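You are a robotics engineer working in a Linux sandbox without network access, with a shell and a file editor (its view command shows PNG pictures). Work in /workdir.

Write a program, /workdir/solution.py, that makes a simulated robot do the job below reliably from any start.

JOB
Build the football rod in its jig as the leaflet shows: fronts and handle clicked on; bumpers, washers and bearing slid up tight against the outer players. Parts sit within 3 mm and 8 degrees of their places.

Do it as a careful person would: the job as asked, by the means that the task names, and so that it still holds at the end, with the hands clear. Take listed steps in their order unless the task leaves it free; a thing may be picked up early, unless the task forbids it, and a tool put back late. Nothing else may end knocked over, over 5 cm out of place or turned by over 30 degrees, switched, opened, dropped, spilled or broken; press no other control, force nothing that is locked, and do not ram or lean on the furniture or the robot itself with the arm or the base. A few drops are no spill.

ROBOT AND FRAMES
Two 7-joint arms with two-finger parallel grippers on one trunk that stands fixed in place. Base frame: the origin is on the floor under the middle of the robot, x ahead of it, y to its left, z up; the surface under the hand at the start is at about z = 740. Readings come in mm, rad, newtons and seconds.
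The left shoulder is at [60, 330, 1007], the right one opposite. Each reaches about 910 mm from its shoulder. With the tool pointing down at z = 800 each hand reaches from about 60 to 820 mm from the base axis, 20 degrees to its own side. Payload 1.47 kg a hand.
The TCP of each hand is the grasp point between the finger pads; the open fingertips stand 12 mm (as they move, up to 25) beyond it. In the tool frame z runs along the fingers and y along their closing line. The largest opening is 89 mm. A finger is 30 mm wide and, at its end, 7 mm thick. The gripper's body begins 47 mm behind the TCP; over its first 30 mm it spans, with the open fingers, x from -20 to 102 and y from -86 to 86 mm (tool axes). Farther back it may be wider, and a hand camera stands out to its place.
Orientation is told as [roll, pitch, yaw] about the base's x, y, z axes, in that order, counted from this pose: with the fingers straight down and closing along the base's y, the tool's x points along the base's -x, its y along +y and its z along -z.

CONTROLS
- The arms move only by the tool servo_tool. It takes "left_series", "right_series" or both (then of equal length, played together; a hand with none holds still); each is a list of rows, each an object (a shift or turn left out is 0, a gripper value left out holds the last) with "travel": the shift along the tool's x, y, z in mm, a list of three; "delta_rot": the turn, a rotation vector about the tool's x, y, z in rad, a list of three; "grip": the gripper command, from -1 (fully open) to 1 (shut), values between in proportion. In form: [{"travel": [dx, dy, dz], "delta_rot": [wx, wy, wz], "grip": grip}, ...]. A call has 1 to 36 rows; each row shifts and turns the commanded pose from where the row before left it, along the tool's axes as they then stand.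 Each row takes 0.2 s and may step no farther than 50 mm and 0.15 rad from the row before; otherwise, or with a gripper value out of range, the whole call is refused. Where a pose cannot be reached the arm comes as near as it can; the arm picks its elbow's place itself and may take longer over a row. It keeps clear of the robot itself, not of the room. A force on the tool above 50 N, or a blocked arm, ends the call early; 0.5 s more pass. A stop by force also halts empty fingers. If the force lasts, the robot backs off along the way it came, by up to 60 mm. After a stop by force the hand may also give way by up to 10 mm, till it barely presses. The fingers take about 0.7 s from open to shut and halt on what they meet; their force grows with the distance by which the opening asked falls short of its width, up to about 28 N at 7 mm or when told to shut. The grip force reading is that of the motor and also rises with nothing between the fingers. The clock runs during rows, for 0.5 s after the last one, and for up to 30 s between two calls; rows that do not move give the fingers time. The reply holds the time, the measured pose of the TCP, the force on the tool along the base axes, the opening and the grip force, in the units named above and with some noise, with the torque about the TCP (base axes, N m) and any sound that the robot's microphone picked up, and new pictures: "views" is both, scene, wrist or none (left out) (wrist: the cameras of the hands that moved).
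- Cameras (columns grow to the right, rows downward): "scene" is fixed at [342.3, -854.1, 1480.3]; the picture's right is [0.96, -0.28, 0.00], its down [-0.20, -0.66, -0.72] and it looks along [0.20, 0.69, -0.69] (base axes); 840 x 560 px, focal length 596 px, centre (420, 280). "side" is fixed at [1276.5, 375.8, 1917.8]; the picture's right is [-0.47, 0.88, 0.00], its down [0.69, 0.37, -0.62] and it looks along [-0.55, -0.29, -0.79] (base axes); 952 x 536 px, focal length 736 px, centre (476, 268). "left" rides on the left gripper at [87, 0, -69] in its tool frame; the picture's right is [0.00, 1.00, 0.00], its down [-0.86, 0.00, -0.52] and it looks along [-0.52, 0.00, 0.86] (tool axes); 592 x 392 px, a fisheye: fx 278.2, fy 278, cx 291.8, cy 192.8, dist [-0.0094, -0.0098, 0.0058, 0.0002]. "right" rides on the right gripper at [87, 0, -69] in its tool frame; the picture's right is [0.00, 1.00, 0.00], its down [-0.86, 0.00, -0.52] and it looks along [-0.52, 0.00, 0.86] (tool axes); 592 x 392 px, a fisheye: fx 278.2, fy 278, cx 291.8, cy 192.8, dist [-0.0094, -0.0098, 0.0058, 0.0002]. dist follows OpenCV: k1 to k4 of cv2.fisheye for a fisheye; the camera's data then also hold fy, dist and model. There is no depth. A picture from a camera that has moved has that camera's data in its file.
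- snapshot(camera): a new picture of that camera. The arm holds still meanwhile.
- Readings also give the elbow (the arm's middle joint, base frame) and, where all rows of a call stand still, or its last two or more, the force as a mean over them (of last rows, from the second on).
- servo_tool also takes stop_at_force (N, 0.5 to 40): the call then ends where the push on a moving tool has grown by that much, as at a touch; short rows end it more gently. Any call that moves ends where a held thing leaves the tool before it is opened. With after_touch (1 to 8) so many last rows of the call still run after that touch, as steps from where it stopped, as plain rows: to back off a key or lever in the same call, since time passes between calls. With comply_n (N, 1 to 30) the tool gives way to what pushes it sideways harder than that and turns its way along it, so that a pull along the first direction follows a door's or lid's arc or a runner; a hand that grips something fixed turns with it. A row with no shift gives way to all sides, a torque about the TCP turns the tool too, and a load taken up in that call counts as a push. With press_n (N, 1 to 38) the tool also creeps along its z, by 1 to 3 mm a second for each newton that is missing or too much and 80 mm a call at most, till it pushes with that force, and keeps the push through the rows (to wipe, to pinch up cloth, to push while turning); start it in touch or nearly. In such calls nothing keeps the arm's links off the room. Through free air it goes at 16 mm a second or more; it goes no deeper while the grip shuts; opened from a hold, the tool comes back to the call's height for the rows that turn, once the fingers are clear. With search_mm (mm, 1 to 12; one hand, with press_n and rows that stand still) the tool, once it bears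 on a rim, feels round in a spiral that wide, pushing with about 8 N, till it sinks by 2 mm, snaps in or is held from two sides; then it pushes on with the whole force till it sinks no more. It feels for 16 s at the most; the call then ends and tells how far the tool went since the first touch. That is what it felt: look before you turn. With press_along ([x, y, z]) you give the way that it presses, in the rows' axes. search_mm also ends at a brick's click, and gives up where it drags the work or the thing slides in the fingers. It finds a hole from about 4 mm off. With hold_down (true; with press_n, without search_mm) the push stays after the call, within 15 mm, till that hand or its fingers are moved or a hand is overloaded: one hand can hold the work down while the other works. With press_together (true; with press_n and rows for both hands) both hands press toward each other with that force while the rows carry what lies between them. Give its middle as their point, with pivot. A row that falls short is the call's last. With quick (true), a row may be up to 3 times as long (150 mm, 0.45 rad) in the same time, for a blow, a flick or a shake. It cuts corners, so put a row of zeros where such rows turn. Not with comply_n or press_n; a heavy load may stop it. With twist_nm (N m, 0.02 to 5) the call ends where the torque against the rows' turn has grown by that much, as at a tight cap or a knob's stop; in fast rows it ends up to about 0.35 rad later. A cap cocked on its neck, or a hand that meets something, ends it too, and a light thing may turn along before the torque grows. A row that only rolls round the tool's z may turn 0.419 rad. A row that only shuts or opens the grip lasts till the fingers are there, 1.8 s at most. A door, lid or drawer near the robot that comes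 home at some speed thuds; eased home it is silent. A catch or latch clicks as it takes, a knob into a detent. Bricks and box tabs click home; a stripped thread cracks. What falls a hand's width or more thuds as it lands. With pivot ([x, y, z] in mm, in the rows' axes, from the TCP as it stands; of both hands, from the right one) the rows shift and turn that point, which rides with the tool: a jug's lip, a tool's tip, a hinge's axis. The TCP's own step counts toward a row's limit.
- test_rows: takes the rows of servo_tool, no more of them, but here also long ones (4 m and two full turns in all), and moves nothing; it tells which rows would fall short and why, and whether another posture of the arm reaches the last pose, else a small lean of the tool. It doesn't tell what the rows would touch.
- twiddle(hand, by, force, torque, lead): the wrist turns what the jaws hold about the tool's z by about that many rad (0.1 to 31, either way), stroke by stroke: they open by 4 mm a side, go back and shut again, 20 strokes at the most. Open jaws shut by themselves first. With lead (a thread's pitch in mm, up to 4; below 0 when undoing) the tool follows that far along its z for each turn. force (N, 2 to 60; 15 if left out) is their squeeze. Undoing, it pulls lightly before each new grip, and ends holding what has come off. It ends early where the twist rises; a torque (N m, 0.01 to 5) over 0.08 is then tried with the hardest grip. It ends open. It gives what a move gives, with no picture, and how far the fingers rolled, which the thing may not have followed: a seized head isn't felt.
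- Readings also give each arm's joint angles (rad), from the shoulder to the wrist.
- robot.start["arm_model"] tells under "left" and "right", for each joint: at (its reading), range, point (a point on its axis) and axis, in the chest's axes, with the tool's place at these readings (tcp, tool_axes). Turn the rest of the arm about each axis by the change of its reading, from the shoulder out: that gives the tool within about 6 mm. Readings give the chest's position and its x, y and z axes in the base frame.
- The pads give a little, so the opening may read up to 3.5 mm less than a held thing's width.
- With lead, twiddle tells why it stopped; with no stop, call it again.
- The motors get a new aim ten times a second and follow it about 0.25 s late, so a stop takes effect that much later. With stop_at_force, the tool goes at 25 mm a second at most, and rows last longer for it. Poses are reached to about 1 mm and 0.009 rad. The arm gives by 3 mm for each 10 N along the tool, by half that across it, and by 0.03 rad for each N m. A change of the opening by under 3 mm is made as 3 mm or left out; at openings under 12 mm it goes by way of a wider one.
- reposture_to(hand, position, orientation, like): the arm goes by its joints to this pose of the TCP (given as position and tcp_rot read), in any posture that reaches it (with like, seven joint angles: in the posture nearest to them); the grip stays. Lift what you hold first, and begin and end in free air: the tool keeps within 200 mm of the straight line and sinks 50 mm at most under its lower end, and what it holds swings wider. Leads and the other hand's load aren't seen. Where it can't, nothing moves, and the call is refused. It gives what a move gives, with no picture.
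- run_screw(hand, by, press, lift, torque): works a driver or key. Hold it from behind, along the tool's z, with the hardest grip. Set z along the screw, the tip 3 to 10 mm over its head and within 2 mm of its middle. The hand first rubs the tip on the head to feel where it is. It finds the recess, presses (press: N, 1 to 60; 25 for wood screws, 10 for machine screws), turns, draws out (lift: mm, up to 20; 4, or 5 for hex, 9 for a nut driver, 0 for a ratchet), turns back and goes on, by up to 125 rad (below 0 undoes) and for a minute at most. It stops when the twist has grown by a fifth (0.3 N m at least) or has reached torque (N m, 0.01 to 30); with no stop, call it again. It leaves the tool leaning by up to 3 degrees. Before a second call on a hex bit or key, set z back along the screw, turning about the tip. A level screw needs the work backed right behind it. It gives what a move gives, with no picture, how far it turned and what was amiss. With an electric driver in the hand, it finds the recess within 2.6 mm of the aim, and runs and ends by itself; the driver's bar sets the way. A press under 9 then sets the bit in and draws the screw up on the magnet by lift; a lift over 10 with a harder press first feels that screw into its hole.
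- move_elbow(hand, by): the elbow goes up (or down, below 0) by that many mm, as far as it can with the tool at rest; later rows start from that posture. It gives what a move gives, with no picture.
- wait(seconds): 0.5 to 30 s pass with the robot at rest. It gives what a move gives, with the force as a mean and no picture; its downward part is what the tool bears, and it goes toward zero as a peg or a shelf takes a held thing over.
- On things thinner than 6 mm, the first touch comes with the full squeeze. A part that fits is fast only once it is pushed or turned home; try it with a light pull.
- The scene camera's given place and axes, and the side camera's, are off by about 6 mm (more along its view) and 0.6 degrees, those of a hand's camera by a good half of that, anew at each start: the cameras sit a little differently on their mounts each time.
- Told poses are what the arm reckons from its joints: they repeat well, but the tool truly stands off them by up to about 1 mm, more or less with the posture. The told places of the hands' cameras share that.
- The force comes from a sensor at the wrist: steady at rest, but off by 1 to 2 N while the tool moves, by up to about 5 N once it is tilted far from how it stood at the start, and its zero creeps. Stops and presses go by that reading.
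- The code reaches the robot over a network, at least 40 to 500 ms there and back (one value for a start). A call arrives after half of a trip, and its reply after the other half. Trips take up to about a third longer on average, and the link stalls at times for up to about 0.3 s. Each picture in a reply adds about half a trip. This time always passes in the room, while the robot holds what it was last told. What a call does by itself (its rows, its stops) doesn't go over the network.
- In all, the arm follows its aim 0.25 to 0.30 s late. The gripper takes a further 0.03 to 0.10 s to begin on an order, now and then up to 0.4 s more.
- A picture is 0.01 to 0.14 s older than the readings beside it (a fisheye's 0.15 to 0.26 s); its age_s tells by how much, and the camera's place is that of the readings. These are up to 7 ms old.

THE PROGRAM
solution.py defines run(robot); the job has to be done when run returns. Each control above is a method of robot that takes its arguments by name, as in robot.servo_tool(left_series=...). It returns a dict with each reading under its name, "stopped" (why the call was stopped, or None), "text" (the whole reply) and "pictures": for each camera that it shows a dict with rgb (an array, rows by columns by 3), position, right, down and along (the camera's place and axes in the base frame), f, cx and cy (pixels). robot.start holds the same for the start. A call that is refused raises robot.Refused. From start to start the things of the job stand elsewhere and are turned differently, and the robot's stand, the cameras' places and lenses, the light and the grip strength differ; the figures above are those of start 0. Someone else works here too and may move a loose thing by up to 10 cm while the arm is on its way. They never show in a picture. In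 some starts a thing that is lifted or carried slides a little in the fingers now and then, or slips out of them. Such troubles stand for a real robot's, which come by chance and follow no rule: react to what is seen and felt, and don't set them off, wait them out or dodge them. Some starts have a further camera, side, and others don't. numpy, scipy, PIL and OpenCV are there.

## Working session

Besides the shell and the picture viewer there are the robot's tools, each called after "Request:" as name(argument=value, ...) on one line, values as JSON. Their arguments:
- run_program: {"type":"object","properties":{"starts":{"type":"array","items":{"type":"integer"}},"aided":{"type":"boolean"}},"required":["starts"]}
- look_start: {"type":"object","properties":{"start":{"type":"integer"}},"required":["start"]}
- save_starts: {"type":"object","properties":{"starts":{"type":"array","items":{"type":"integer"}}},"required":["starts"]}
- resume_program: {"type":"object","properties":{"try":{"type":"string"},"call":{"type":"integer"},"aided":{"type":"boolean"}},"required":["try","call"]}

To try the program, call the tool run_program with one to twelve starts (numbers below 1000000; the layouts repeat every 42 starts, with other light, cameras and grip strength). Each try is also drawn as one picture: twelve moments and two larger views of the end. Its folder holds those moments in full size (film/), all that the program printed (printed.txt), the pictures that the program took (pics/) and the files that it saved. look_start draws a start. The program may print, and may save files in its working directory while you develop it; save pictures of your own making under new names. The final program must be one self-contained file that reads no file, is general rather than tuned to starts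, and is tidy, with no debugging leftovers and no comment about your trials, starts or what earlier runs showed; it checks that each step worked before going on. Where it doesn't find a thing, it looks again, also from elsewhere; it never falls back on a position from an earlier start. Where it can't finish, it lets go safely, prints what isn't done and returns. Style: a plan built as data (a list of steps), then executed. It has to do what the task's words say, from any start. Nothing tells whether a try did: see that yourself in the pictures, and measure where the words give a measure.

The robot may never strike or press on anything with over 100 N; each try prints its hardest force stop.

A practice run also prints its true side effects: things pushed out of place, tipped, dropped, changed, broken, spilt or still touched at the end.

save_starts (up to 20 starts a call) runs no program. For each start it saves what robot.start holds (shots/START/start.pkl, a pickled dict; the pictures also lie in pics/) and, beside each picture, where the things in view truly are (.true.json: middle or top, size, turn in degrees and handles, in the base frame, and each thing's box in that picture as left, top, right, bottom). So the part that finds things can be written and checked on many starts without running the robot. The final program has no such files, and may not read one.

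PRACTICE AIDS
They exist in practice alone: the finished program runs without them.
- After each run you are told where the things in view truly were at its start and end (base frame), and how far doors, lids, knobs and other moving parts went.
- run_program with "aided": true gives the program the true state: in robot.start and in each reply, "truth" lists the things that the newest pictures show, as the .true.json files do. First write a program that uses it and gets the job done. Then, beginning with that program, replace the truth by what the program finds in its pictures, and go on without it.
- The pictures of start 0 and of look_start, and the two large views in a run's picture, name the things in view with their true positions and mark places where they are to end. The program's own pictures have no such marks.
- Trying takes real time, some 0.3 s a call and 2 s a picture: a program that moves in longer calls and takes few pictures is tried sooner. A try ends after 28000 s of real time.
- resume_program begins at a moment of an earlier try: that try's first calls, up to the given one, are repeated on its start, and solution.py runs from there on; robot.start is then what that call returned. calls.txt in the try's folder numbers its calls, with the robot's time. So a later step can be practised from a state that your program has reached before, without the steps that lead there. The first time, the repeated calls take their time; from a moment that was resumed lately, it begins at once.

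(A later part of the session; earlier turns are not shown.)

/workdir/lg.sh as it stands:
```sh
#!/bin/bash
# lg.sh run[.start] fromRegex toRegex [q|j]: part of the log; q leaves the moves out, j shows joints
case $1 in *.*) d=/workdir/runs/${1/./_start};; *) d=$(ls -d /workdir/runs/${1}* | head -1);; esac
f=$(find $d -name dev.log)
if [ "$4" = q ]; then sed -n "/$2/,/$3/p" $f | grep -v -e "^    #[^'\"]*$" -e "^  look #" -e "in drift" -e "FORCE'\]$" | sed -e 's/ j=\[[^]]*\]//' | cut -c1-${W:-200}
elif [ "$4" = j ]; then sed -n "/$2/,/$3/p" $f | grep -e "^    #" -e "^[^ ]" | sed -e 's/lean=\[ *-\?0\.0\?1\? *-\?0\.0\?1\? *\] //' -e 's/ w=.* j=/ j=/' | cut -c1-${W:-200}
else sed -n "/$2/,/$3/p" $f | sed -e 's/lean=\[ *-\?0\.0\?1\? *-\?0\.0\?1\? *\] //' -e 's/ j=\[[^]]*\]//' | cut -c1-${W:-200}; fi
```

```bash
cd /workdir; W=170 ./lg.sh 033.129 "STEP 15" "does not go over" | sed -e 's/ g=[0-9.]*//' 
```

```text
STEP 15 slide the left washer on after call 288 t=547 cpu=60
  plan_grasp: left washer [638. 187.] cost 0.41 tool [ 0. -3. 21.] [ 0. -0.  0.] yaw -1.6 open 46.0
  plan_grasp: left washer [653.  23.] cost 0.45 tool [ 0. -3. 21.] [ 0. -0.  0.] yaw -1.6 open 46.0
    #289 550s r n=3  p=[510.1 -127.7 979.5] yaw=-3.14 w=60.0 F=[0.8 0.4 0.3] 
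    #290 swing right p=[ 329. -480.  980.]
    #291 554s r n=1  p=[330.9 -480.4 980.2] yaw=-1.56 w=60.0 F=[1.1 0.6 0.5] 
    #292 swing left p=[638. 191. 980.]
    #293 559s l n=4  p=[638.3 189.1 829.7] yaw=1.66 w=46.3 F=[-0.1 0.0 -0.3] 
  look #294 left by take/fetch w=46.3
  fit washer in refit a=0.83/48 d=[-0.3 -1.6 -0. ] [ 0.   0.  -0.5] at [638.1 185.4 764. ] 
  fit washer in refit a=0.83/48 d=[-0.3 -1.6 -0. ] [ 0.   0.  -0.4] at [638.1 185.4 764. ] 
    #295 561s l n=1  p=[638.0 187.9 824.3] yaw=1.66 w=46.3 F=[-0.1 0.2 0.1] 
    #296 563s l n=5 saf p=[637.7 188.0 784.2] yaw=1.66 w=46.3 F=[-0.3 0.3 0.2] 
    #297 565s l n=1  p=[637.9 187.9 784.6] yaw=1.66 w=31.9 F=[-0.2 0.2 0.1] 
    #298 572s l n=33  p=[544.6 372.1 816.1] yaw=1.58 w=31.9 F=[0.0 0.2 0.2] 
  look #299 left by look_at_load/g w=31.9
  look_at_load: [0.45 0.52 0.57 0.63] in tool [-7.2  0.4 28.7] washer at [544.1 379.3 787.4] x[-1.   -0.01  0.  ] y[ 0.01 -0.99 -0.11]  (4s)
  fit rod in fit_rod a=0.93/40 d=[-1.1 -0.5 -0.1] [ 0.  0. -0.] at [547.2 -25.2 795.6] 
  fit rod in fit_rod a=0.95/40 d=[-1.1 -0.5 -0.1] [ 0.  0. -0.] at [547.2 -25.2 795.6] 
    #300 578s l n=2  p=[545.8 350.8 824.7] yaw=1.58 w=31.9 F=[-0.8 5.8 -1.6] 
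    #301 579s l n=1  p=[546.0 349.8 824.9] yaw=1.58 w=31.9 F=[-1.7 7.3 -0.5] 
    #302 580s l n=1  p=[546.1 348.9 825.4] yaw=1.58 w=31.9 F=[-0.9 8.9 -1.0] 
    #303 581s l n=1  p=[546.2 347.9 825.1] yaw=1.58 w=31.9 F=[-1.0 9.3 -0.6] 
    #304 583s l n=7 saf p=[545.9 343.3 824.6] yaw=1.59 lean=[-0.11 -0.01] w=31.9 F=[-0.2 1.4 -0.1] ['stopped in row 6 (left hand): FORCE']
    #305 585s l n=6  p=[547.4 355.1 825.7] yaw=1.58 lean=[-0.11 -0.  ] w=31.9 F=[-0.4 0.2 0.1] 
    #306 587s l n=8  p=[545.0 365.3 824.8] yaw=1.57 lean=[-0.11 -0.  ] w=31.9 F=[-0.3 0.2 0.1] 
  look #307 left by look_at_load/g w=31.9
  look_at_load: [0.11 0.24 0.86] in tool [-3.7  0.5 27.1] washer at [544.5 365.9 797.5] x[-1.  0.  0.] y[-0.   -0.87 -0.49]  (1s)
  fit rod in fit_rod a=0.82/33 d=[ 1.4 -2.1 -0.1] [ 0.  0. -0.] at [547.3 -26.8 795.6] 
  fit rod in fit_rod a=0.76/33 d=[-1.  -1.7 -0.1] [ 0.  0. -0.] at [547.3 -26.4 795.6] 
    #308 590s l n=4  p=[546.7 361.5 818.6] yaw=1.57 lean=[-0.63 -0.  ] w=31.9 F=[-1.0 1.4 0.0] 
    #309 591s l n=1  p=[546.7 362.2 818.6] yaw=1.57 lean=[-0.63 -0.  ] w=31.9 F=[-1.2 1.4 0.5] 
    #310 592s l n=1  p=[545.5 362.1 817.3] yaw=1.57 lean=[-0.63 -0.  ] w=31.9 F=[-1.2 1.4 0.8] 
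    #311 593s l n=1  p=[546.7 362.4 817.4] yaw=1.57 lean=[-0.63 -0.  ] w=31.9 F=[-1.3 1.3 0.5] 
    #312 595s l n=7 saf p=[546.5 357.0 818.0] yaw=1.57 lean=[-0.63 -0.  ] w=31.9 F=[-1.4 2.3 0.7] ['stopped in row 6 (left hand): FORCE']
    #313 597s l n=7  p=[545.8 370.1 818.1] yaw=1.58 lean=[-0.63 -0.01] w=31.9 F=[-1.2 1.2 0.6] 
    #314 599s l n=7  p=[545.2 382.0 820.2] yaw=1.58 lean=[-0.63 -0.01] w=31.9 F=[-1.3 1.4 0.7] 
  look #315 left by look_at_load/g w=31.9
  look_at_load: [0.68 0.76 0.92] in tool [-3.   0.9 27.1] washer at [544.7 368.5 796.5] x[-1.   -0.01 -0.01] y[ 0.01 -1.   -0.  ] 
  fit rod in fit_rod a=0.62/37 d=[-1.5 -4.2  0. ] [-0. -0. -0.] at [546.8 -28.9 795.7] 
  fit rod in fit_rod a=0.37/41 d=[-0. -0. -0.] [-0. -0.  0.] at [546.2 -24.8 795.7] 
    #316 602s l n=1  p=[546.5 360.7 820.7] yaw=1.58 lean=[-0.63 -0.01] w=31.9 F=[-1.3 1.6 0.5] 
    #317 603s l n=1  p=[546.4 360.3 820.6] yaw=1.58 lean=[-0.63 -0.01] w=31.9 F=[-1.1 1.4 0.3] 
    #318 604s l n=1  p=[546.2 360.2 821.9] yaw=1.58 lean=[-0.63 -0.01] w=31.9 F=[-1.3 1.2 0.5] 
    #319 605s l n=1  p=[546.2 360.2 821.7] yaw=1.58 lean=[-0.63 -0.01] w=31.9 F=[-1.2 1.4 0.3] 
    #320 607s l n=7 saf p=[546.0 356.7 821.4] yaw=1.58 lean=[-0.62 -0.01] w=31.9 F=[-1.5 2.1 0.6] ['stopped in row 5 (left hand): FORCE']
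    #321 609s l n=6  p=[546.8 368.4 820.7] yaw=1.57 lean=[-0.63 -0.  ] w=31.9 F=[-1.3 1.3 0.5] 
    #322 611s l n=9  p=[544.9 382.4 819.3] yaw=1.57 lean=[-0.63 -0.  ] w=31.9 F=[-1.3 1.5 0.7] 
  look #323 left by look_at_load/g w=31.9
  look_at_load: [0.63 0.72 0.88] in tool [-3.3  0.8 26.8] washer at [544.1 369.3 795.7] x[-1.  0.  0.] y[-0. -1. -0.] 
  fit rod in fit_rod a=0.55/38 d=[ 0.2 -4.2  0. ] [-0. -0.  0.] at [546.3 -28.9 795.7] 
  fit rod in fit_rod a=0.57/40 d=[-0.7 -0.   0. ] [-0. -0. -0.] at [547.5 -24.8 795.7] 
    #324 614s l n=1  p=[544.3 364.6 819.0] yaw=1.57 lean=[-0.62 -0.  ] w=31.9 F=[-1.4 1.4 0.6] 
    #325 614s l n=1  p=[545.7 363.6 819.2] yaw=1.57 lean=[-0.63 -0.  ] w=31.9 F=[-1.3 1.2 0.4] 
    #326 615s l n=1  p=[545.0 364.7 819.2] yaw=1.57 lean=[-0.63 -0.  ] w=31.9 F=[-1.4 1.3 0.4] 
    #327 618s l n=7 saf p=[545.5 357.2 819.4] yaw=1.57 lean=[-0.63 -0.  ] w=31.9 F=[-1.1 2.2 0.7] ['stopped in row 7 (left hand): FORCE']
    #328 620s l n=8  p=[545.1 371.8 819.4] yaw=1.57 lean=[-0.63 -0.  ] w=31.9 F=[-1.3 1.2 0.4] 
    #329 622s l n=7  p=[545.2 381.8 819.2] yaw=1.58 lean=[-0.63 -0.01] w=31.9 F=[-1.3 1.2 0.6] 
  look #330 left by look_at_load/g w=31.9
  look_at_load: [0.7  0.69 0.86] in tool [-3.4  1.  26.8] washer at [544.3 368.8 795.5] x[-1.   -0.01  0.  ] y[ 0.01 -1.   -0.  ] 
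  fit rod in fit_rod a=0.47/38 d=[ 1.9 -3.9  0. ] [-0.  0.  0.] at [545.6 -28.7 795.7] 
  fit rod in fit_rod a=0.38/40 d=[-0.5 -0.  -0. ] [-0.  0.  0.] at [545.6 -24.8 795.7] 
    #331 625s l n=1  p=[546.7 359.9 819.9] yaw=1.58 lean=[-0.62 -0.01] w=31.9 F=[-1.3 1.2 0.5] 
    #332 626s l n=1  p=[546.6 360.1 818.9] yaw=1.58 lean=[-0.62 -0.01] w=31.9 F=[-1.4 1.4 0.4] 
    #333 627s l n=1  p=[546.6 360.1 818.9] yaw=1.58 lean=[-0.62 -0.01] w=31.9 F=[-1.4 1.5 0.4] 
    #334 628s l n=1  p=[546.4 360.2 819.9] yaw=1.58 lean=[-0.62 -0.01] w=31.9 F=[-1.3 1.4 0.3] 
    #335 630s l n=7 saf p=[546.4 356.8 820.1] yaw=1.58 lean=[-0.62 -0.01] w=31.9 F=[-1.4 2.0 0.6] ['stopped in row 6 (left hand): FORCE']
    #336 631s l n=6  p=[546.1 368.6 818.7] yaw=1.58 lean=[-0.62 -0.01] w=31.9 F=[-1.4 1.1 0.5] 
    #337 634s l n=7  p=[545.0 381.8 819.2] yaw=1.58 lean=[-0.63 -0.  ] w=31.9 F=[-1.4 1.5 0.5] 
  look #338 left by look_at_load/g w=31.9
  look_at_load: [0.66 0.69 0.88] in tool [-3.3  1.  26.8] washer at [544.1 368.5 795.7] x[-1. -0.  0.] y[ 0.   -1.    0.01] 
  fit rod in fit_rod a=0.53/38 d=[ 3.4 -4.5  0. ] [-0. -0.  0.] at [549.4 -29.3 795.7] 
  fit rod in fit_rod a=0.37/41 d=[-0.2 -0.1 -0. ] [-0. -0.  0.] at [546.1 -24.8 795.7] 
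    #339 636s l n=1  p=[548.1 359.9 819.1] yaw=1.58 lean=[-0.63 -0.01] w=31.9 F=[-1.4 1.8 0.6] 
    #340 637s l n=1  p=[549.1 360.2 819.3] yaw=1.58 lean=[-0.63 -0.  ] w=31.9 F=[-1.2 1.5 0.6] 
    #341 639s l n=7 saf p=[549.1 357.4 819.3] yaw=1.58 lean=[-0.63 -0.01] w=31.9 F=[-1.5 2.3 0.6] ['stopped in row 5 (left hand): FORCE']
    #342 640s l n=6  p=[549.3 367.7 819.6] yaw=1.58 lean=[-0.63 -0.01] w=31.9 F=[-1.2 1.4 0.6] 
    #343 643s l n=7  p=[544.9 382.0 818.9] yaw=1.57 lean=[-0.63 -0.01] w=31.9 F=[-1.2 1.3 0.7] 
  look #344 left by look_at_load/g w=31.9
  look_at_load: [0.68 0.67 0.9 ] in tool [-3.4  1.  26.8] washer at [544.2 369.  795.2] x[-1.   -0.01 -0.01] y[ 0.01 -1.   -0.  ] 
  fit rod in fit_rod a=0.54/37 d=[-2.4 -4.2  0. ] [-0.  0. -0.] at [546.  -28.9 795.7] 
  fit rod in fit_rod a=0.44/41 d=[-0.9 -0.  -0. ] [ 0.  0. -0.] at [547.4 -24.8 795.7] 
    #345 645s l n=1  p=[545.0 359.8 816.8] yaw=1.57 lean=[-0.63 -0.01] w=31.9 F=[-1.2 1.1 0.5] 
    #346 646s l n=1  p=[545.2 360.3 815.7] yaw=1.57 lean=[-0.63 -0.01] w=31.9 F=[-1.3 1.3 0.6] 
    #347 648s l n=7 saf p=[545.4 356.6 815.5] yaw=1.57 lean=[-0.63 -0.01] w=31.9 F=[-1.6 2.5 0.3] ['stopped in row 5 (left hand): FORCE']
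    #348 650s l n=6  p=[545.2 367.9 815.9] yaw=1.57 lean=[-0.63 -0.01] w=31.9 F=[-1.0 1.3 0.5] 
    #349 652s l n=7  p=[545.4 382.3 819.6] yaw=1.58 lean=[-0.63 -0.  ] w=31.9 F=[-1.1 1.4 0.6] 
  look #350 left by look_at_load/g w=31.9
  look_at_load: [0.66 0.66 0.88] in tool [-3.   1.1 26.8] washer at [544.4 368.9 796.2] x[-1. -0.  0.] y[ 0. -1. -0.] 
  fit rod in fit_rod a=0.55/38 d=[-2.8 -4.2  0. ] [-0.  0.  0.] at [545.6 -28.9 795.7] 
  fit rod in fit_rod a=0.37/41 d=[-0.5 -0.  -0. ] [-0.  0.  0.] at [545.6 -24.8 795.7] 
    #351 655s l n=1  p=[545.6 361.0 823.3] yaw=1.58 lean=[-0.63 -0.01] w=31.9 F=[-1.3 1.6 0.5] 
    #352 656s l n=1  p=[544.5 360.2 822.3] yaw=1.58 lean=[-0.63 -0.  ] w=31.9 F=[-1.3 1.3 0.5] 
    #353 656s l n=1  p=[545.7 359.5 822.3] yaw=1.58 lean=[-0.63 -0.  ] w=31.9 F=[-1.4 1.4 0.5] 
    #354 657s l n=1  p=[545.5 360.7 822.4] yaw=1.58 lean=[-0.63 -0.  ] w=31.9 F=[-1.4 1.5 0.4] 
    #355 659s l n=7 saf p=[545.0 356.6 823.6] yaw=1.58 lean=[-0.63 -0.01] w=31.9 F=[-1.1 2.2 0.4] ['stopped in row 6 (left hand): FORCE']
    #356 661s l n=6  p=[544.6 368.9 821.9] yaw=1.57 lean=[-0.64 -0.01] w=31.9 F=[-1.2 1.2 0.6] 
slide the left washer on: the washer does not go over the rod's end
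```

```bash
cd /workdir; cat rv.py; python rv.py 033.129 3 1 294 299 307 315 323 350; W=170 ./lg.sh 033.129 "does not go over" "STEP 16" | sed -e 's/ g=[0-9.]*//' | head -64
```

```text
"""views of a run by call number"""
from dv2 import *
from sb import crop
class _R: pass
class Run:
    def __init__(s,r):
        s.d=glob.glob(f'/workdir/runs/{r}_*' if '.' not in r else '/workdir/runs/'+r.replace('.','_start'))[0];s.p=pickle.load(open(glob.glob(s.d+'/**/dev.pkl',recursive=True)[0],'rb'))
        fs=sorted((f for f in glob.glob(s.d+'/pics/*.png') if not f.split('/')[-1].startswith('000')),key=lambda f:int(f.split('/')[-1].split('_')[0]))
        s.v={v[0]:(f,v) for f,v in zip(fs[-len(s.p['views']):],s.p['views'])}
    def view(s,n):
        f,(n,name,w,tool,mount,bal,things,held)=s.v[n];v=View(load(f),bal,mount,tool@finger_boxes(w));v.tool=tool;v.held=held;v.file=f;return v
    def bench(s,n):
        r=_R();r.start=pickle.load(open('/workdir/shots/0/start.pkl','rb'));b=Bench(r)
        for t,(k,p) in zip([*b.parts,b.jig,b.rack,b.rest,b.leaflet],s.v[n][1][6]): t.pose=p
        return b
    def show(s,ns,cols=3,sc=1,gain=1.3): tile([cv2.putText(img(s.view(n),sc,gain),str(n),(5,16),0,.6,(255,255,0),1) for n in ns],cols)
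if __name__=='__main__':
    import sys;Run(sys.argv[1]).show([int(a) for a in sys.argv[4:]],int(sys.argv[2]),float(sys.argv[3]))
slide the left washer on: the washer does not go over the rod's end
    #357 669s l n=36  p=[375.7 301.7 799.7] yaw=0.73 lean=[-0.3   0.33] w=31.9 F=[-1.3 0.6 0.6] 
    #358 672s l n=28  p=[375.6 297.3 799.4] yaw=-0.01 lean=[-0.01  0.63] w=0.0 F=[-0.8 0.6 0.9] ['stopped in row 9 (left hand): the held thing left the tool']
    #359 678s l n=29  p=[363.3 298.6 915.6] yaw=-3.14 w=60.0 F=[-0.2 0.2 -0.2] 
  look #360 left by look_at/search w=60.0
  candidates: [[334.0, 299.0, 742.0], [457.0, 298.0, 742.0], [343.0, 299.0, 757.0]] (1s)
    #361 681s l n=3  p=[304.5 297.8 833.6] yaw=3.14 w=60.0 F=[-0.1 0.1 0.0] 
  look #362 left by look_at/examine w=60.0
    #363 686s l n=15  p=[334.6 328.0 833.8] yaw=1.57 w=60.0 F=[0.0 0.0 -0.1] 
  look #364 left by look_at/examine w=60.0
  fit rack in examine a=0.00/0 d=[0. 0. 0.] [0. 0. 0.] at [642.9  -3.4 740. ] 
  fit rest in examine a=0.00/0 d=[0. 0. 0.] [0. 0. 0.] at [720.4  44.7 740. ] 
  examine: washer at [333.8 298.3 742. ] x[ 1. -0.  0.] y[ 0. -0. -1.]  (1s)
    #365 691s l n=14  p=[509.1 269.8 904.9] yaw=3.14 w=60.0 F=[-0.1 -0.2 -0.3] 
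  look #366 left by look_at/keep_seated w=60.0
    #367 693s l n=2  p=[508.4 269.8 979.9] yaw=-3.14 w=60.0 F=[-0.4 0.2 -0.3] 
    #368 swing left p=[330. 480. 980.]
    #369 697s l n=1  p=[330.1 479.8 979.3] yaw=1.57 w=60.0 F=[-0.1 0.0 0.0] 
    #370 swing right p=[510. -99. 980.]
    #371 702s r n=2  p=[510.0 -99.7 905.3] yaw=-3.14 w=60.0 F=[0.8 0.6 0.7] 
  look #372 right by look_at/keep_seated w=60.0
  fit jig in drift a=1.00/162 d=[-0.1  0.1 -0.2] [-0.  0. -0.] at [531.8  85.7 739.4] 
  fit jig in drift a=0.97/161 d=[0.3 0.7 0.3] [-0.   0.  -0.1] at [532.3  86.4 739.9] 
  plan_grasp: left washer [334. 298.] cost 3.08 tool [  0. -26.  -4.] [ 1.3 -0.   0. ] yaw -1.6 open 46.0
  plan_grasp: left washer [653.  23.] cost 0.45 tool [ 0. -3. 21.] [ 0. -0.  0.] yaw -1.6 open 46.0
    #373 704s r n=2  p=[510.1 -99.5 980.0] yaw=-3.14 w=60.0 F=[0.8 0.7 0.7] 
    #374 swing right p=[ 330. -480.  980.]
    #375 709s r n=1  p=[329.3 -481.1 980.1] yaw=-1.57 w=60.0 F=[0.8 0.4 0.4] 
    #376 swing left p=[652.  25. 980.]
    #377 714s l n=4  p=[652.7 25.6 828.7] yaw=1.66 w=46.1 F=[-0.1 0.1 -0.2] 
  look #378 left by take/fetch w=46.1
  fit washer in refit a=0.98/49 d=[-0.6 -1.6 -0. ] [ 0.  -0.  -0.4] at [652.1  21.  764. ] 
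  fit washer in refit a=0.98/49 d=[-0.6 -1.6 -0. ] [ 0.  -0.  -0.4] at [652.1  20.9 764. ] 
    #379 715s l n=1  p=[652.1 23.8 825.5] yaw=1.65 w=46.1 F=[0.0 0.2 0.0] 
    #380 716s l n=1  p=[652.2 24.1 824.0] yaw=1.65 w=46.1 F=[-0.1 0.2 -0.1] 
    #381 717s l n=1  p=[652.3 24.1 824.1] yaw=1.65 w=46.1 F=[-0.1 0.2 0.0] 
    #382 718s l n=1  p=[651.3 23.5 825.4] yaw=1.65 w=46.1 F=[-0.1 0.1 -0.2] 
    #383 720s l n=6 saf p=[652.0 23.5 784.2] yaw=1.65 w=46.1 F=[-0.2 0.3 -0.3] 
    #384 722s l n=1  p=[652.0 23.7 784.7] yaw=1.65 w=31.7 F=[-0.3 0.1 0.0] 
    #385 730s l n=36  p=[605.5 382.5 795.0] yaw=1.65 w=31.9 F=[-0.1 0.0 0.1] 
    #386 733s l n=12  p=[542.9 371.7 816.0] yaw=1.58 w=31.9 F=[-0.2 0.1 0.1] 
  look #387 left by look_at_load/g w=31.9
  look_at_load: [0.38 0.54 0.59 0.62] in tool [-7.1  0.7 29.3] washer at [542.2 378.7 786.7] x[-1.   -0.01 -0.  ] y[ 0.01 -0.99 -0.13]  (3s)
  fit rod in fit_rod a=0.91/35 d=[ 0.8 -2.7 -0.1] [ 0.  0. -0.] at [546.7 -27.4 795.6] 
  fit rod in fit_rod a=0.65/37 d=[ 0.8 -1.7 -0.1] [ 0. -0. -0.] at [546.7 -26.4 795.6] 
    #388 738s l n=2  p=[544.6 349.9 824.6] yaw=1.58 lean=[-0.12  0.  ] w=31.7 F=[-0.8 7.7 -1.8] 
    #389 739s l n=1  p=[545.4 349.0 825.4] yaw=1.59 lean=[-0.12 -0.  ] w=31.7 F=[-1.8 10.1 -0.7] 
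    #390 740s l n=1  p=[545.8 345.9 825.9] yaw=1.58 lean=[-0.12 -0.  ] w=31.7 F=[-0.6 7.9 -0.1] 
    #391 741s l n=1  p=[546.0 345.3 825.9] yaw=1.59 lean=[-0.12 -0.  ] w=31.2 F=[-0.4 7.6 -0.3] 
    #392 743s l n=7 saf p=[546.7 342.8 825.2] yaw=1.58 lean=[-0.13 -0.  ] w=31.2 F=[-0.8 2.0 -0.1] ['stopped in row 5 (left hand): FORCE']
    #393 745s l n=6  p=[545.9 352.7 825.2] yaw=1.58 lean=[-0.13  0.  ] w=31.2 F=[-0.4 0.1 -0.1] 
    #394 747s l n=8  p=[544.9 365.2 825.9] yaw=1.57 lean=[-0.13  0.01] w=31.2 F=[-0.3 0.1 0.1] 
  look #395 left by look_at_load/g w=31.2
  look_at_load: [0.21 0.29 0.69 0.76] in tool [-11.6   0.4  32.7] washer at [544.2 372.3 792. ] x[-1.    0.    0.01] y[-0.01 -0.78 -0.62]  (3s)
  fit rod in fit_rod a=0.74/34 d=[ 1.3 -1.7 -0.1] [ 0. -0. -0.] at [547.2 -26.4 795.6] 
  fit rod in fit_rod a=0.72/32 d=[-1.1 -1.5 -0.1] [ 0.  0. -0.] at [547.2 -26.2 795.6] 
    #396 753s l n=6  p=[547.1 364.3 826.2] yaw=1.57 lean=[-0.81  0.01] w=31.2 F=[-0.9 1.1 1.6] 
    #397 754s l n=1  p=[546.0 365.1 824.4] yaw=1.58 lean=[-0.81  0.  ] w=31.2 F=[-1.5 1.8 0.8] 
    #398 756s l n=7 saf p=[545.8 361.2 824.4] yaw=1.58 lean=[-0.8  0. ] w=31.2 F=[-1.5 2.4 0.8] ['stopped in row 6 (left hand): FORCE']
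    #399 758s l n=6  p=[546.4 372.9 824.6] yaw=1.58 lean=[-0.8 -0. ] w=31.2 F=[-1.7 1.6 0.6] 
    #400 760s l n=8  p=[544.7 384.5 827.4] yaw=1.58 lean=[-0.8 -0. ] w=31.2 F=[-1.4 1.8 0.7] 
  look #401 left by look_at_load/g w=31.2
  look_at_load: [0.68 0.69 0.86] in tool [-11.5   0.5  32.7] washer at [544.1 369.  796.5] x[-1.   -0.01  0.  ] y[ 0.01 -1.   -0.  ] 
  fit rod in fit_rod a=0.67/60 d=[ 0.3 -0.  -0. ] [ 0. -0.  0.] at [546.5 -24.8 795.6] 
```

View /workdir/tmp/a.png

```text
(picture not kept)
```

```bash
cd /workdir; cat src/50_grasps.py
```

```text
# ---------------------------------------------------------------- taking hold

HOVER = 45.0
DROP = 8.0  # how far a part may fall when it is set down with the fingertips beyond it
UPSIDE_DOWN = pose(HALF * Z, np.pi * X)
Grasp = namedtuple("Grasp", "cost tool width firm", defaults=[True])
Plan = namedtuple("Plan", "cost hand thing stance grasp opening")


def pad_pose(tip, yaw, lean, width):
    """The tool pose that puts the middle of the fingertips at tip when they are that far apart."""
    return backed(tool_pose(tip, yaw, lean), tip_length(width))


def top_grasps(kind):
    """Holds across a half from its top, each where enough of the pads bears on its widest piece."""
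    flanks = [(34.0, corners(np.r_[-7:6, 22:31], [0], np.arange(3, 12.0))),
              (26.0, corners(range(-27, -10), [0], range(4, 11))),
              (23.6, corners(range(45, 52), [0], range(2, 6) if kind is FRONT else range(9, 13))),
              (22.0, corners(range(-58, -48), [0], range(3, 12)))]
    for at, yaw, lean, high in product(range(-64, 56, 2), (np.pi, 0), (0, -0.25, 0.25, -0.5, 0.5, -1.1, 1.1), (2, 5)):
        tip = (at, 0, high + 15 * abs(np.sin(lean)))
        for width, flank in flanks:
            x, _, z = apply(inverse(tool_pose(tip, yaw, lean * Y)), flank).T
            if np.any((np.abs(x) < 18) & (z < 2)):
                touch = flank[(np.abs(x) < 14.5) & (z < 0)]
                if len(touch) >= 25:
                    cost = 0.02 * abs(touch[:, 0].mean() - 2) + 15 / len(touch)
                    cost += 2 * abs(lean) + 0.4 * (yaw == 0) + 0.2 * (high - 2)
                    yield Grasp(cost, pad_pose(tip, yaw, lean * Y, width), width)
                break


@lru_cache(None)
def player_grasps(kind):
    """Upside down, a half has the shape of the other kind."""
    other = FRONT if kind is BACK else BACK
    return [*top_grasps(kind), *(grasp._replace(tool=UPSIDE_DOWN @ grasp.tool) for grasp in top_grasps(other))]


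@lru_cache(None)
def ring_grasps(kind):
    """Holds across a round part with the camera toward its leading end (+y), the wrist leaning back from that end.

    A ring that is hemmed in can also be lifted by its end faces."""
    width, grasps = 2.0 * kind.radius, []
    best_deep = {BUMPER: 7, WASHER: 5, BEARING: 8, HANDLE: 9}[kind]
    best_ahead = {BUMPER: 6, WASHER: 3, BEARING: 0, HANDLE: 0}[kind]
    aheads = (0, -12, 12, -26, 26) if kind is HANDLE else {best_ahead, 0, -6, -9, -12, 10}
    holds = list(product((0, -0.2, 0.2, 0.35, 0.5, 0.7, 0.9, 1.1, 1.3), (best_deep, 4, 2.5), aheads))
    if kind is WASHER:
        holds += [(1.3, 0.3, 11), (0.85, 0.5, 13.5)]
    for lean, deep, ahead in holds:
        tool = tool_pose((0, 0, 0), -np.pi / 2, lean * X) @ pose((-ahead, 0, deep - tip_length(width)))
        cost = abs(lean) + 0.15 * (best_deep - deep) + 0.04 * abs(ahead - best_ahead)
        grasps.append(Grasp(cost, tool, width, firm=kind is not BUMPER or ahead >= 0))
    if kind is not HANDLE:
        length = 2.0 * kind.half_length
        for aside, deep in product((0, -8, 8), (2, -5)):
            tool = pad_pose((aside, 0, -deep), 0, (0, 0, 0), length)
            grasps.append(Grasp(1 + 0.03 * abs(aside) - 0.04 * deep, tool, length, firm=False))
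    return grasps


def same_poses(thing):
    """The poses that a part can be said to have once it is gripped, each with the cost of a hold from its top."""
    if thing.kind in (BACK, FRONT):
        flat = levelled(thing.kind, thing.pose)
        return [(0, thing.pose)] + [(0.5, flat)] * int(0.08 < angle_between(flat, thing.pose) < 0.5)
    options = []
    for end in (1,) if thing.kind is HANDLE else (1, -1):
        axis = end * thing.pose[:3, 1]
        level = abs(axis[2]) < 0.8
        T = thing.pose.copy()
        T[:3, 0] = unit(np.cross(axis, Z if level else X))
        T[:3, 1], T[:3, 2] = axis, np.cross(T[:3, 0], axis)
        rolls = (0, -0.15, 0.15, -0.3, 0.3, -0.5, 0.5) if level else np.arange(24) * np.pi / 12
        options += [(1.5 * abs(roll) * level, T @ pose(turn=roll * Y)) for roll in rolls]
    return options


def open_gap(T, width, room):
    """How much room the fingers have at T, on their way there and while they shut, at the best of two openings."""
    shut = clearance(T @ gripper_boxes(round(width)), room, 6)
    if shut < 0.5:
        return shut, width

    def gap(opening):
        return min(shut, *(clearance(backed(T, by) @ gripper_boxes(round(opening)), room, 6) for by in (0, 20, HOVER)))

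    return max((gap(opening), opening) for opening in (width + 6, width + 14))


def plan_grasp(bench, thing, goal, hands, firm=True):
    """The best hold that one of the hands can take on the thing where it lies and keep at the goal, or None.

    A firm hold can push the thing along the rod. Holds like those tried before count as worse."""
    grasps = player_grasps(thing.kind) if thing in bench.players else ring_grasps(thing.kind)
    room, poses, best = bench.room(thing), same_poses(thing), None
    options = [(cost + grasp.cost, hand, stance, grasp)
               for grasp in grasps if goal[2, :3] @ grasp.tool[:3, 2] < -0.2 and grasp.firm >= firm
               for cost, stance in poses if stance[2, :3] @ grasp.tool[:3, 2] < -0.4 for hand in hands]
    for cost, hand, stance, grasp in sorted(options, key=lambda option: option[0]):
        if best and cost >= best.cost:
            break
        pick = stance @ grasp.tool
        if hand.reaches(pick) and hand.reaches(backed(pick, HOVER), SPAN + 6) and hand.reaches(goal @ grasp.tool):
            gap, opening = open_gap(pick, grasp.width, room)
            if gap >= 0.5:
                gap = min(gap, clearance(goal @ grasp.tool @ gripper_boxes(round(grasp.width + 6)), room, 6))
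            cost += 0.5 * max(2 - gap, 0) + 0.2 * (opening < grasp.width + 10) + 0.0005 * hand.stretch(pick)
            cost += 0.8 * sum(other is hand and distance(T, pick) < 8 and angle_between(T, pick) < 0.15
                              for other, T in bench.tried)
            if gap >= 0.5 and (not best or cost < best.cost):
                best = Plan(cost, hand, thing, stance, grasp, opening)
    return best


def free_spots(bench, thing, attitudes):
    """Poses in the given attitudes on the bare table in front of the jig, where both hands reach."""
    others, (x, y) = bench.boxes(thing), bench.jig.pose[:2, 3]
    places = [(x - back, y / 2 + aside, TABLE)
              for aside, back in product((0, 60, -60, 130, -130, 220, -220), (180, 240))]
    free = [place for place in places if clearance(pose(place) @ round_boxes(10, -60, 60)[:1], others, 80) > 50]
    return [grounded(thing.kind, flat_pose(*place, yaw) @ T) for place in free[:2] for T in attitudes
            for yaw in (np.pi / 2, -np.pi / 2, 0, np.pi)]


def take(bench, plan):
    """Grips a thing as planned, after a last look at it from just above."""
    hand, thing, grasp, before = plan.hand, plan.thing, plan.grasp, plan.thing.pose
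    bench.tried.append((hand, plan.stance @ grasp.tool))
    travel(bench, hand, backed(plan.stance @ grasp.tool, HOVER), plan.opening)
    if not bench.refit(thing, hand.look()):
        search(bench, thing, before)
    if distance(before, thing.pose) > 5 or angle_between(before, thing.pose) > 0.12:
        raise Trouble(f"the {thing.kind.name} is not where it was")
    stance = thing.pose @ inverse(before) @ plan.stance
    pick, thin = stance @ grasp.tool, np.ptp(box_corners(stance @ thing.kind.boxes)[:, 2]) < 6
    if clearance(pick @ gripper_boxes(round(hand.width)), bench.room(thing), 1) < -0.5:
        bench.tried.pop()
        raise Trouble(f"the fingers have no room beside the {thing.kind.name}")
    hand.settle(backed(pick, HOVER - 5), 0.7)
    hand.move(backed(hand.aim, 5 - HOVER - 5 * thin), step=8, stop_at_force=3 if thin else 5)
    if (pick[:3, 3] - hand.tool[:3, 3]) @ pick[:3, 2] > 2:
        hand.move(backed(hand.aim, HOVER))
        look_round(bench, pick[:3, 3])
        raise Trouble(f"the fingers met something beside the {thing.kind.name}")
    width = hand.grip(grasp.width - 3 if thing.kind is BUMPER else 0)
    if hand.shut or not grasp.width - 5 < width < grasp.width + 2.5:
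        let_go(hand)
        search(bench, thing, stance)
        raise Trouble(f"the fingers shut on {width:.0f} mm, not on the {thing.kind.name}")
    hand.load, hand.held = thing, inverse(hand.tool) @ stance
    hand.held[1, 3] = 0


def let_go(hand, rise=HOVER):
    hand.load = None
    hand.grip(min(max(hand.width, 16) + 9, OPEN))
    hand.move(backed(hand.aim, rise), step=20)


def lose_check(bench, hand, stopped):
    """Raises if the load has left the fingers, after looking for where it went."""
    thing = hand.load
    if "left the tool" in (stopped or "") or hand.lost_load:
        hand.load = None
        search(bench, thing, thing.pose)
        raise Trouble(f"the {thing.kind.name} slipped out of the fingers")


def way_out(bench, hand):
    """Tool poses that bring the load from under whatever is over it, to where it can be lifted."""
    room, body = bench.room(hand.load), hand.boxes(hand.width)
    start = shifted(hand.aim, 4 * Z)

    def clear(T, offsets, margin):
        return all(clearance(shifted(T, offset) @ body, room, margin + 1) > margin for offset in offsets)

    upward = np.outer((14, 24, 34, 50), Z)
    if clear(start, upward, -1):
        return []
    for length, angle in product(range(20, 200, 15), np.arange(16) * np.pi / 8):
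        end, way = shifted(start, length * heading(angle)), np.outer(range(10, length, 10), heading(angle))
        if hand.reaches(end) and clear(end, upward, 8) and clear(start, way, 1):
            return [start, end]
    return []


def carry(bench, hand, goal):
    """Carries the load low over the things to the goal pose. Where it catches, it has slid in the fingers."""
    for _ in range(3):
        path, free = way_out(bench, hand), hand.force
        path += low_route(bench, hand, path[-1] if path else hand.aim, goal @ inverse(hand.held))
        stopped = hand.move(*path, step=16)
        lose_check(bench, hand, stopped)
        arrived = distance(hand.tool, path[-1]) < 8 and np.linalg.norm(hand.force - free) < 8
        if arrived and stopped in (None, "out of reach"):
            return
        if stopped == "out of reach":
            hand.ease_arm()
        else:
            lose_check(bench, hand, hand.move(shifted(hand.tool, 6 * unit(hand.force - free) + 15 * Z), step=8))
            look_at_load(bench, hand)
    raise Trouble(f"the {hand.load.kind.name} could not be carried on ({stopped})")


def look_at_load(bench, hand):
    """Takes a picture and finds in it how the load sits in the fingers, where it may have slid or turned."""
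    view, thing, tool = hand.look(), hand.load, hand.tool
    pads, others = backed(tool, -18), bench.boxes(thing)
    squeeze = hand.width / (2 * BUMPER.radius) if thing.kind is BUMPER else 1
    solids, in_pads = composite([(thing.kind, np.diag([squeeze, 1, 1, 1]))]), inverse(pads) @ tool @ hand.held

    def moved(xs, zs, turns, sigma):
        starts = [pads @ pose((x, 0, z), turn * Y) @ in_pads for x, z, turn in product(xs, zs, turns)]
        return best_fit([view], solids, starts, sigma, (12, 8, 5, 3, 2)[len(turns) == 1:], others, pads)

    best = moved([0], [0], [0], (1.5, 1, 0.25, 0.003, 0.008, 0.01))
    slid = moved((-4, 0, 4), (-4, 0, 4), [0], (2.5, 1, 2.5, 0.003, 0.008, 0.01))
    turned = moved((-7, 0, 7), (-6, 0, 6), (-0.3, 0, 0.3), (4, 1, 4, 0.01, 0.12, 0.02))
    if max(slid.agreement, turned.agreement) < 0.72:
        far = moved((-16, -8, 0, 8, 16), (-24, -18, -12, 0, 10), (-0.7, 0, 0.7), (4, 1, 4, 0.01, 0.2, 0.02))
        turned = max(turned, far, key=lambda fit: fit.agreement)
    sight, doubt = unit(thing.pose[:3, 3] - view.eye), 0.075 * (best.agreement > 0.55)
    for fit, margin in ((slid, 0.08), (turned, 0.05 if angle_between(turned.pose, best.pose) > 0.07 else 0.25)):
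        shift = (fit.pose - thing.pose)[:3, 3]
        deeper = abs(shift @ sight) - np.linalg.norm(np.cross(shift, sight))  # a shadow can feign such a shift
        if fit.agreement > max(best.agreement + margin + doubt * max(deeper, 0), 0.55):
            best = fit
    lose_check(bench, hand, "left the tool" if best.agreement < 0.4 and hand.grip_force < 1.5 else None)
    if best.agreement < 0.25:
        raise Trouble(f"it is not clear how the {thing.kind.name} is held")
    thing.pose, hand.held = best.pose, inverse(tool) @ best.pose
    return view


def lower(hand, goal, above, beyond, force):
    """Lowers the load from that far above the goal till it is that far beyond or meets that force."""
    hand.settle(shifted(goal @ inverse(hand.held), above * Z), 0.7)
    return hand.move(shifted(hand.aim, -(above + beyond) * Z), step=2.5, stop_at_force=force)


def wriggle(hand, radius, way):
    """Takes the load once round a small circle while pressing it lightly that way."""
    start = hand.aim = hand.tool
    circle = [shifted(start, apply(pose(turn=angle * way), radius * X)) for angle in np.arange(10) * np.pi / 4]
    return hand.move(start, start, *circle, start, press_n=4, press_along=(way @ start[:3, :3]).tolist())


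def set_down(bench, hand, goal):
    carry(bench, hand, shifted(goal, (DROP + 10) * Z))
    lose_check(bench, hand, lower(hand, goal, DROP + 4, 6, 3))
    let_go(hand)


def put_aside(bench, hand):
    """Sets the load down on the free table, if there is a spot that suits its hold."""
    for spot in free_spots(bench, hand.load, resting_attitudes(hand.load)):
        T = spot @ inverse(hand.held)
        if hand.reaches(T) and clearance(T @ gripper_boxes(round(hand.width + 9)), bench.room(hand.load), 1) > -DROP:
            return set_down(bench, hand, spot)


def fetch(bench, things, goal, hands):
    """Takes the handiest of the things in a hold that suits the goal, and returns the hand.

    Where there is no such hold, a thing is first brought to a better place."""
    for _ in range(4):
        if all(thing.pose is None for thing in things):
            search(bench, things[0], goal)
        known = [thing for thing in things if thing.pose is not None]
        known = [thing for thing in known
                 if clearance(thing.pose @ thing.kind.boxes, goal @ thing.kind.boxes) < 5] or known
        plans = [plan for plan in (plan_grasp(bench, thing, goal, hands) for thing in known) if plan]
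        if plans:
            plan = min(plans, key=lambda plan: plan.cost)
            take(bench, plan)
            return plan.hand
        if not any(relay(bench, thing) for thing in known) and not any(rake(bench, thing) for thing in known):
            break
    for thing in known:
        search(bench, thing, thing.pose)
    raise Trouble(f"no {things[0].kind.name} can be taken hold of")


def resting_attitudes(thing):
    """How a part may be set down: level the right way up, else on end so that it tips that way, else level as it is."""
    if thing.kind in (BACK, FRONT):
        on_end = [pose(turn=slope * Y) for slope in (-1.05, -1.2, 1.05)]
        return [np.eye(4)] if thing.pose[2, 2] > 0 else [*on_end, UPSIDE_DOWN]
    return [np.eye(4)] if abs(thing.pose[2, 1]) < 0.8 else [pose(turn=-slope * X) for slope in (np.pi / 2, 1.15)]


def relay(bench, thing):
    """Moves a thing to the free table in front of the jig. False if no hand can take it."""
    for spot in free_spots(bench, thing, resting_attitudes(thing)):
        plan = plan_grasp(bench, thing, shifted(spot, DROP * Z), bench.rig.hands, firm=False)
        if plan and (distance(spot, thing.pose) > 20 or angle_between(spot, thing.pose) > 0.3):
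            take(bench, plan)
            set_down(bench, plan.hand, spot)
            search(bench, thing, spot)
            return True
    return False


def rake(bench, thing):
    """Pushes a thing that is out of reach or hemmed in over the table with shut fingers. False if there is no way."""
    room, body, fingers = bench.room(thing), thing.pose @ thing.kind.boxes, gripper_boxes(0)
    middle = box_corners(body).mean(0)
    hand = min(bench.rig.hands, key=lambda hand: np.linalg.norm(middle - hand.shoulder))
    home = np.arctan2(*(hand.shoulder - middle)[1::-1])
    angles = sorted(yaw_of(bench.rack.pose) + np.arange(16) * np.pi / 8, key=lambda angle: abs(wrap(angle - home)))
    for overlap, angle, lean, side in product((0, 6), angles, (0, 0.15, 0.3, 0.6), (hand.side, -hand.side)):
        way = heading(angle)
        if any(clearance(pose(d * way + Z) @ body, room, 1) < -overlap for d in (10, 35, 60, 85)):
            continue
        start = pad_pose(middle, angle + side * np.pi / 2, lean * np.cross(Z, heading(home)), 0)
        start = shifted(start, (TABLE + 2.2 - box_corners(start @ fingers)[:, 2].min()) * Z)
        while clearance(start @ fingers, body, 7) < 7:
            start = shifted(start, -4 * way)
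        end = shifted(start, 85 * way)
        if all(hand.reaches(T) and clearance(T @ fingers, room, 3) > 1 for T in (backed(start, HOVER), start, end)):
            travel(bench, hand, backed(start, HOVER), 0.1)
            if not hand.move(start, step=8, stop_at_force=4):
                hand.move(end, step=8, stop_at_force=8)
            hand.move(shifted(hand.aim, HOVER * Z - 8 * way))
            search(bench, thing, shifted(thing.pose, 70 * way))
            return True
    return False
```

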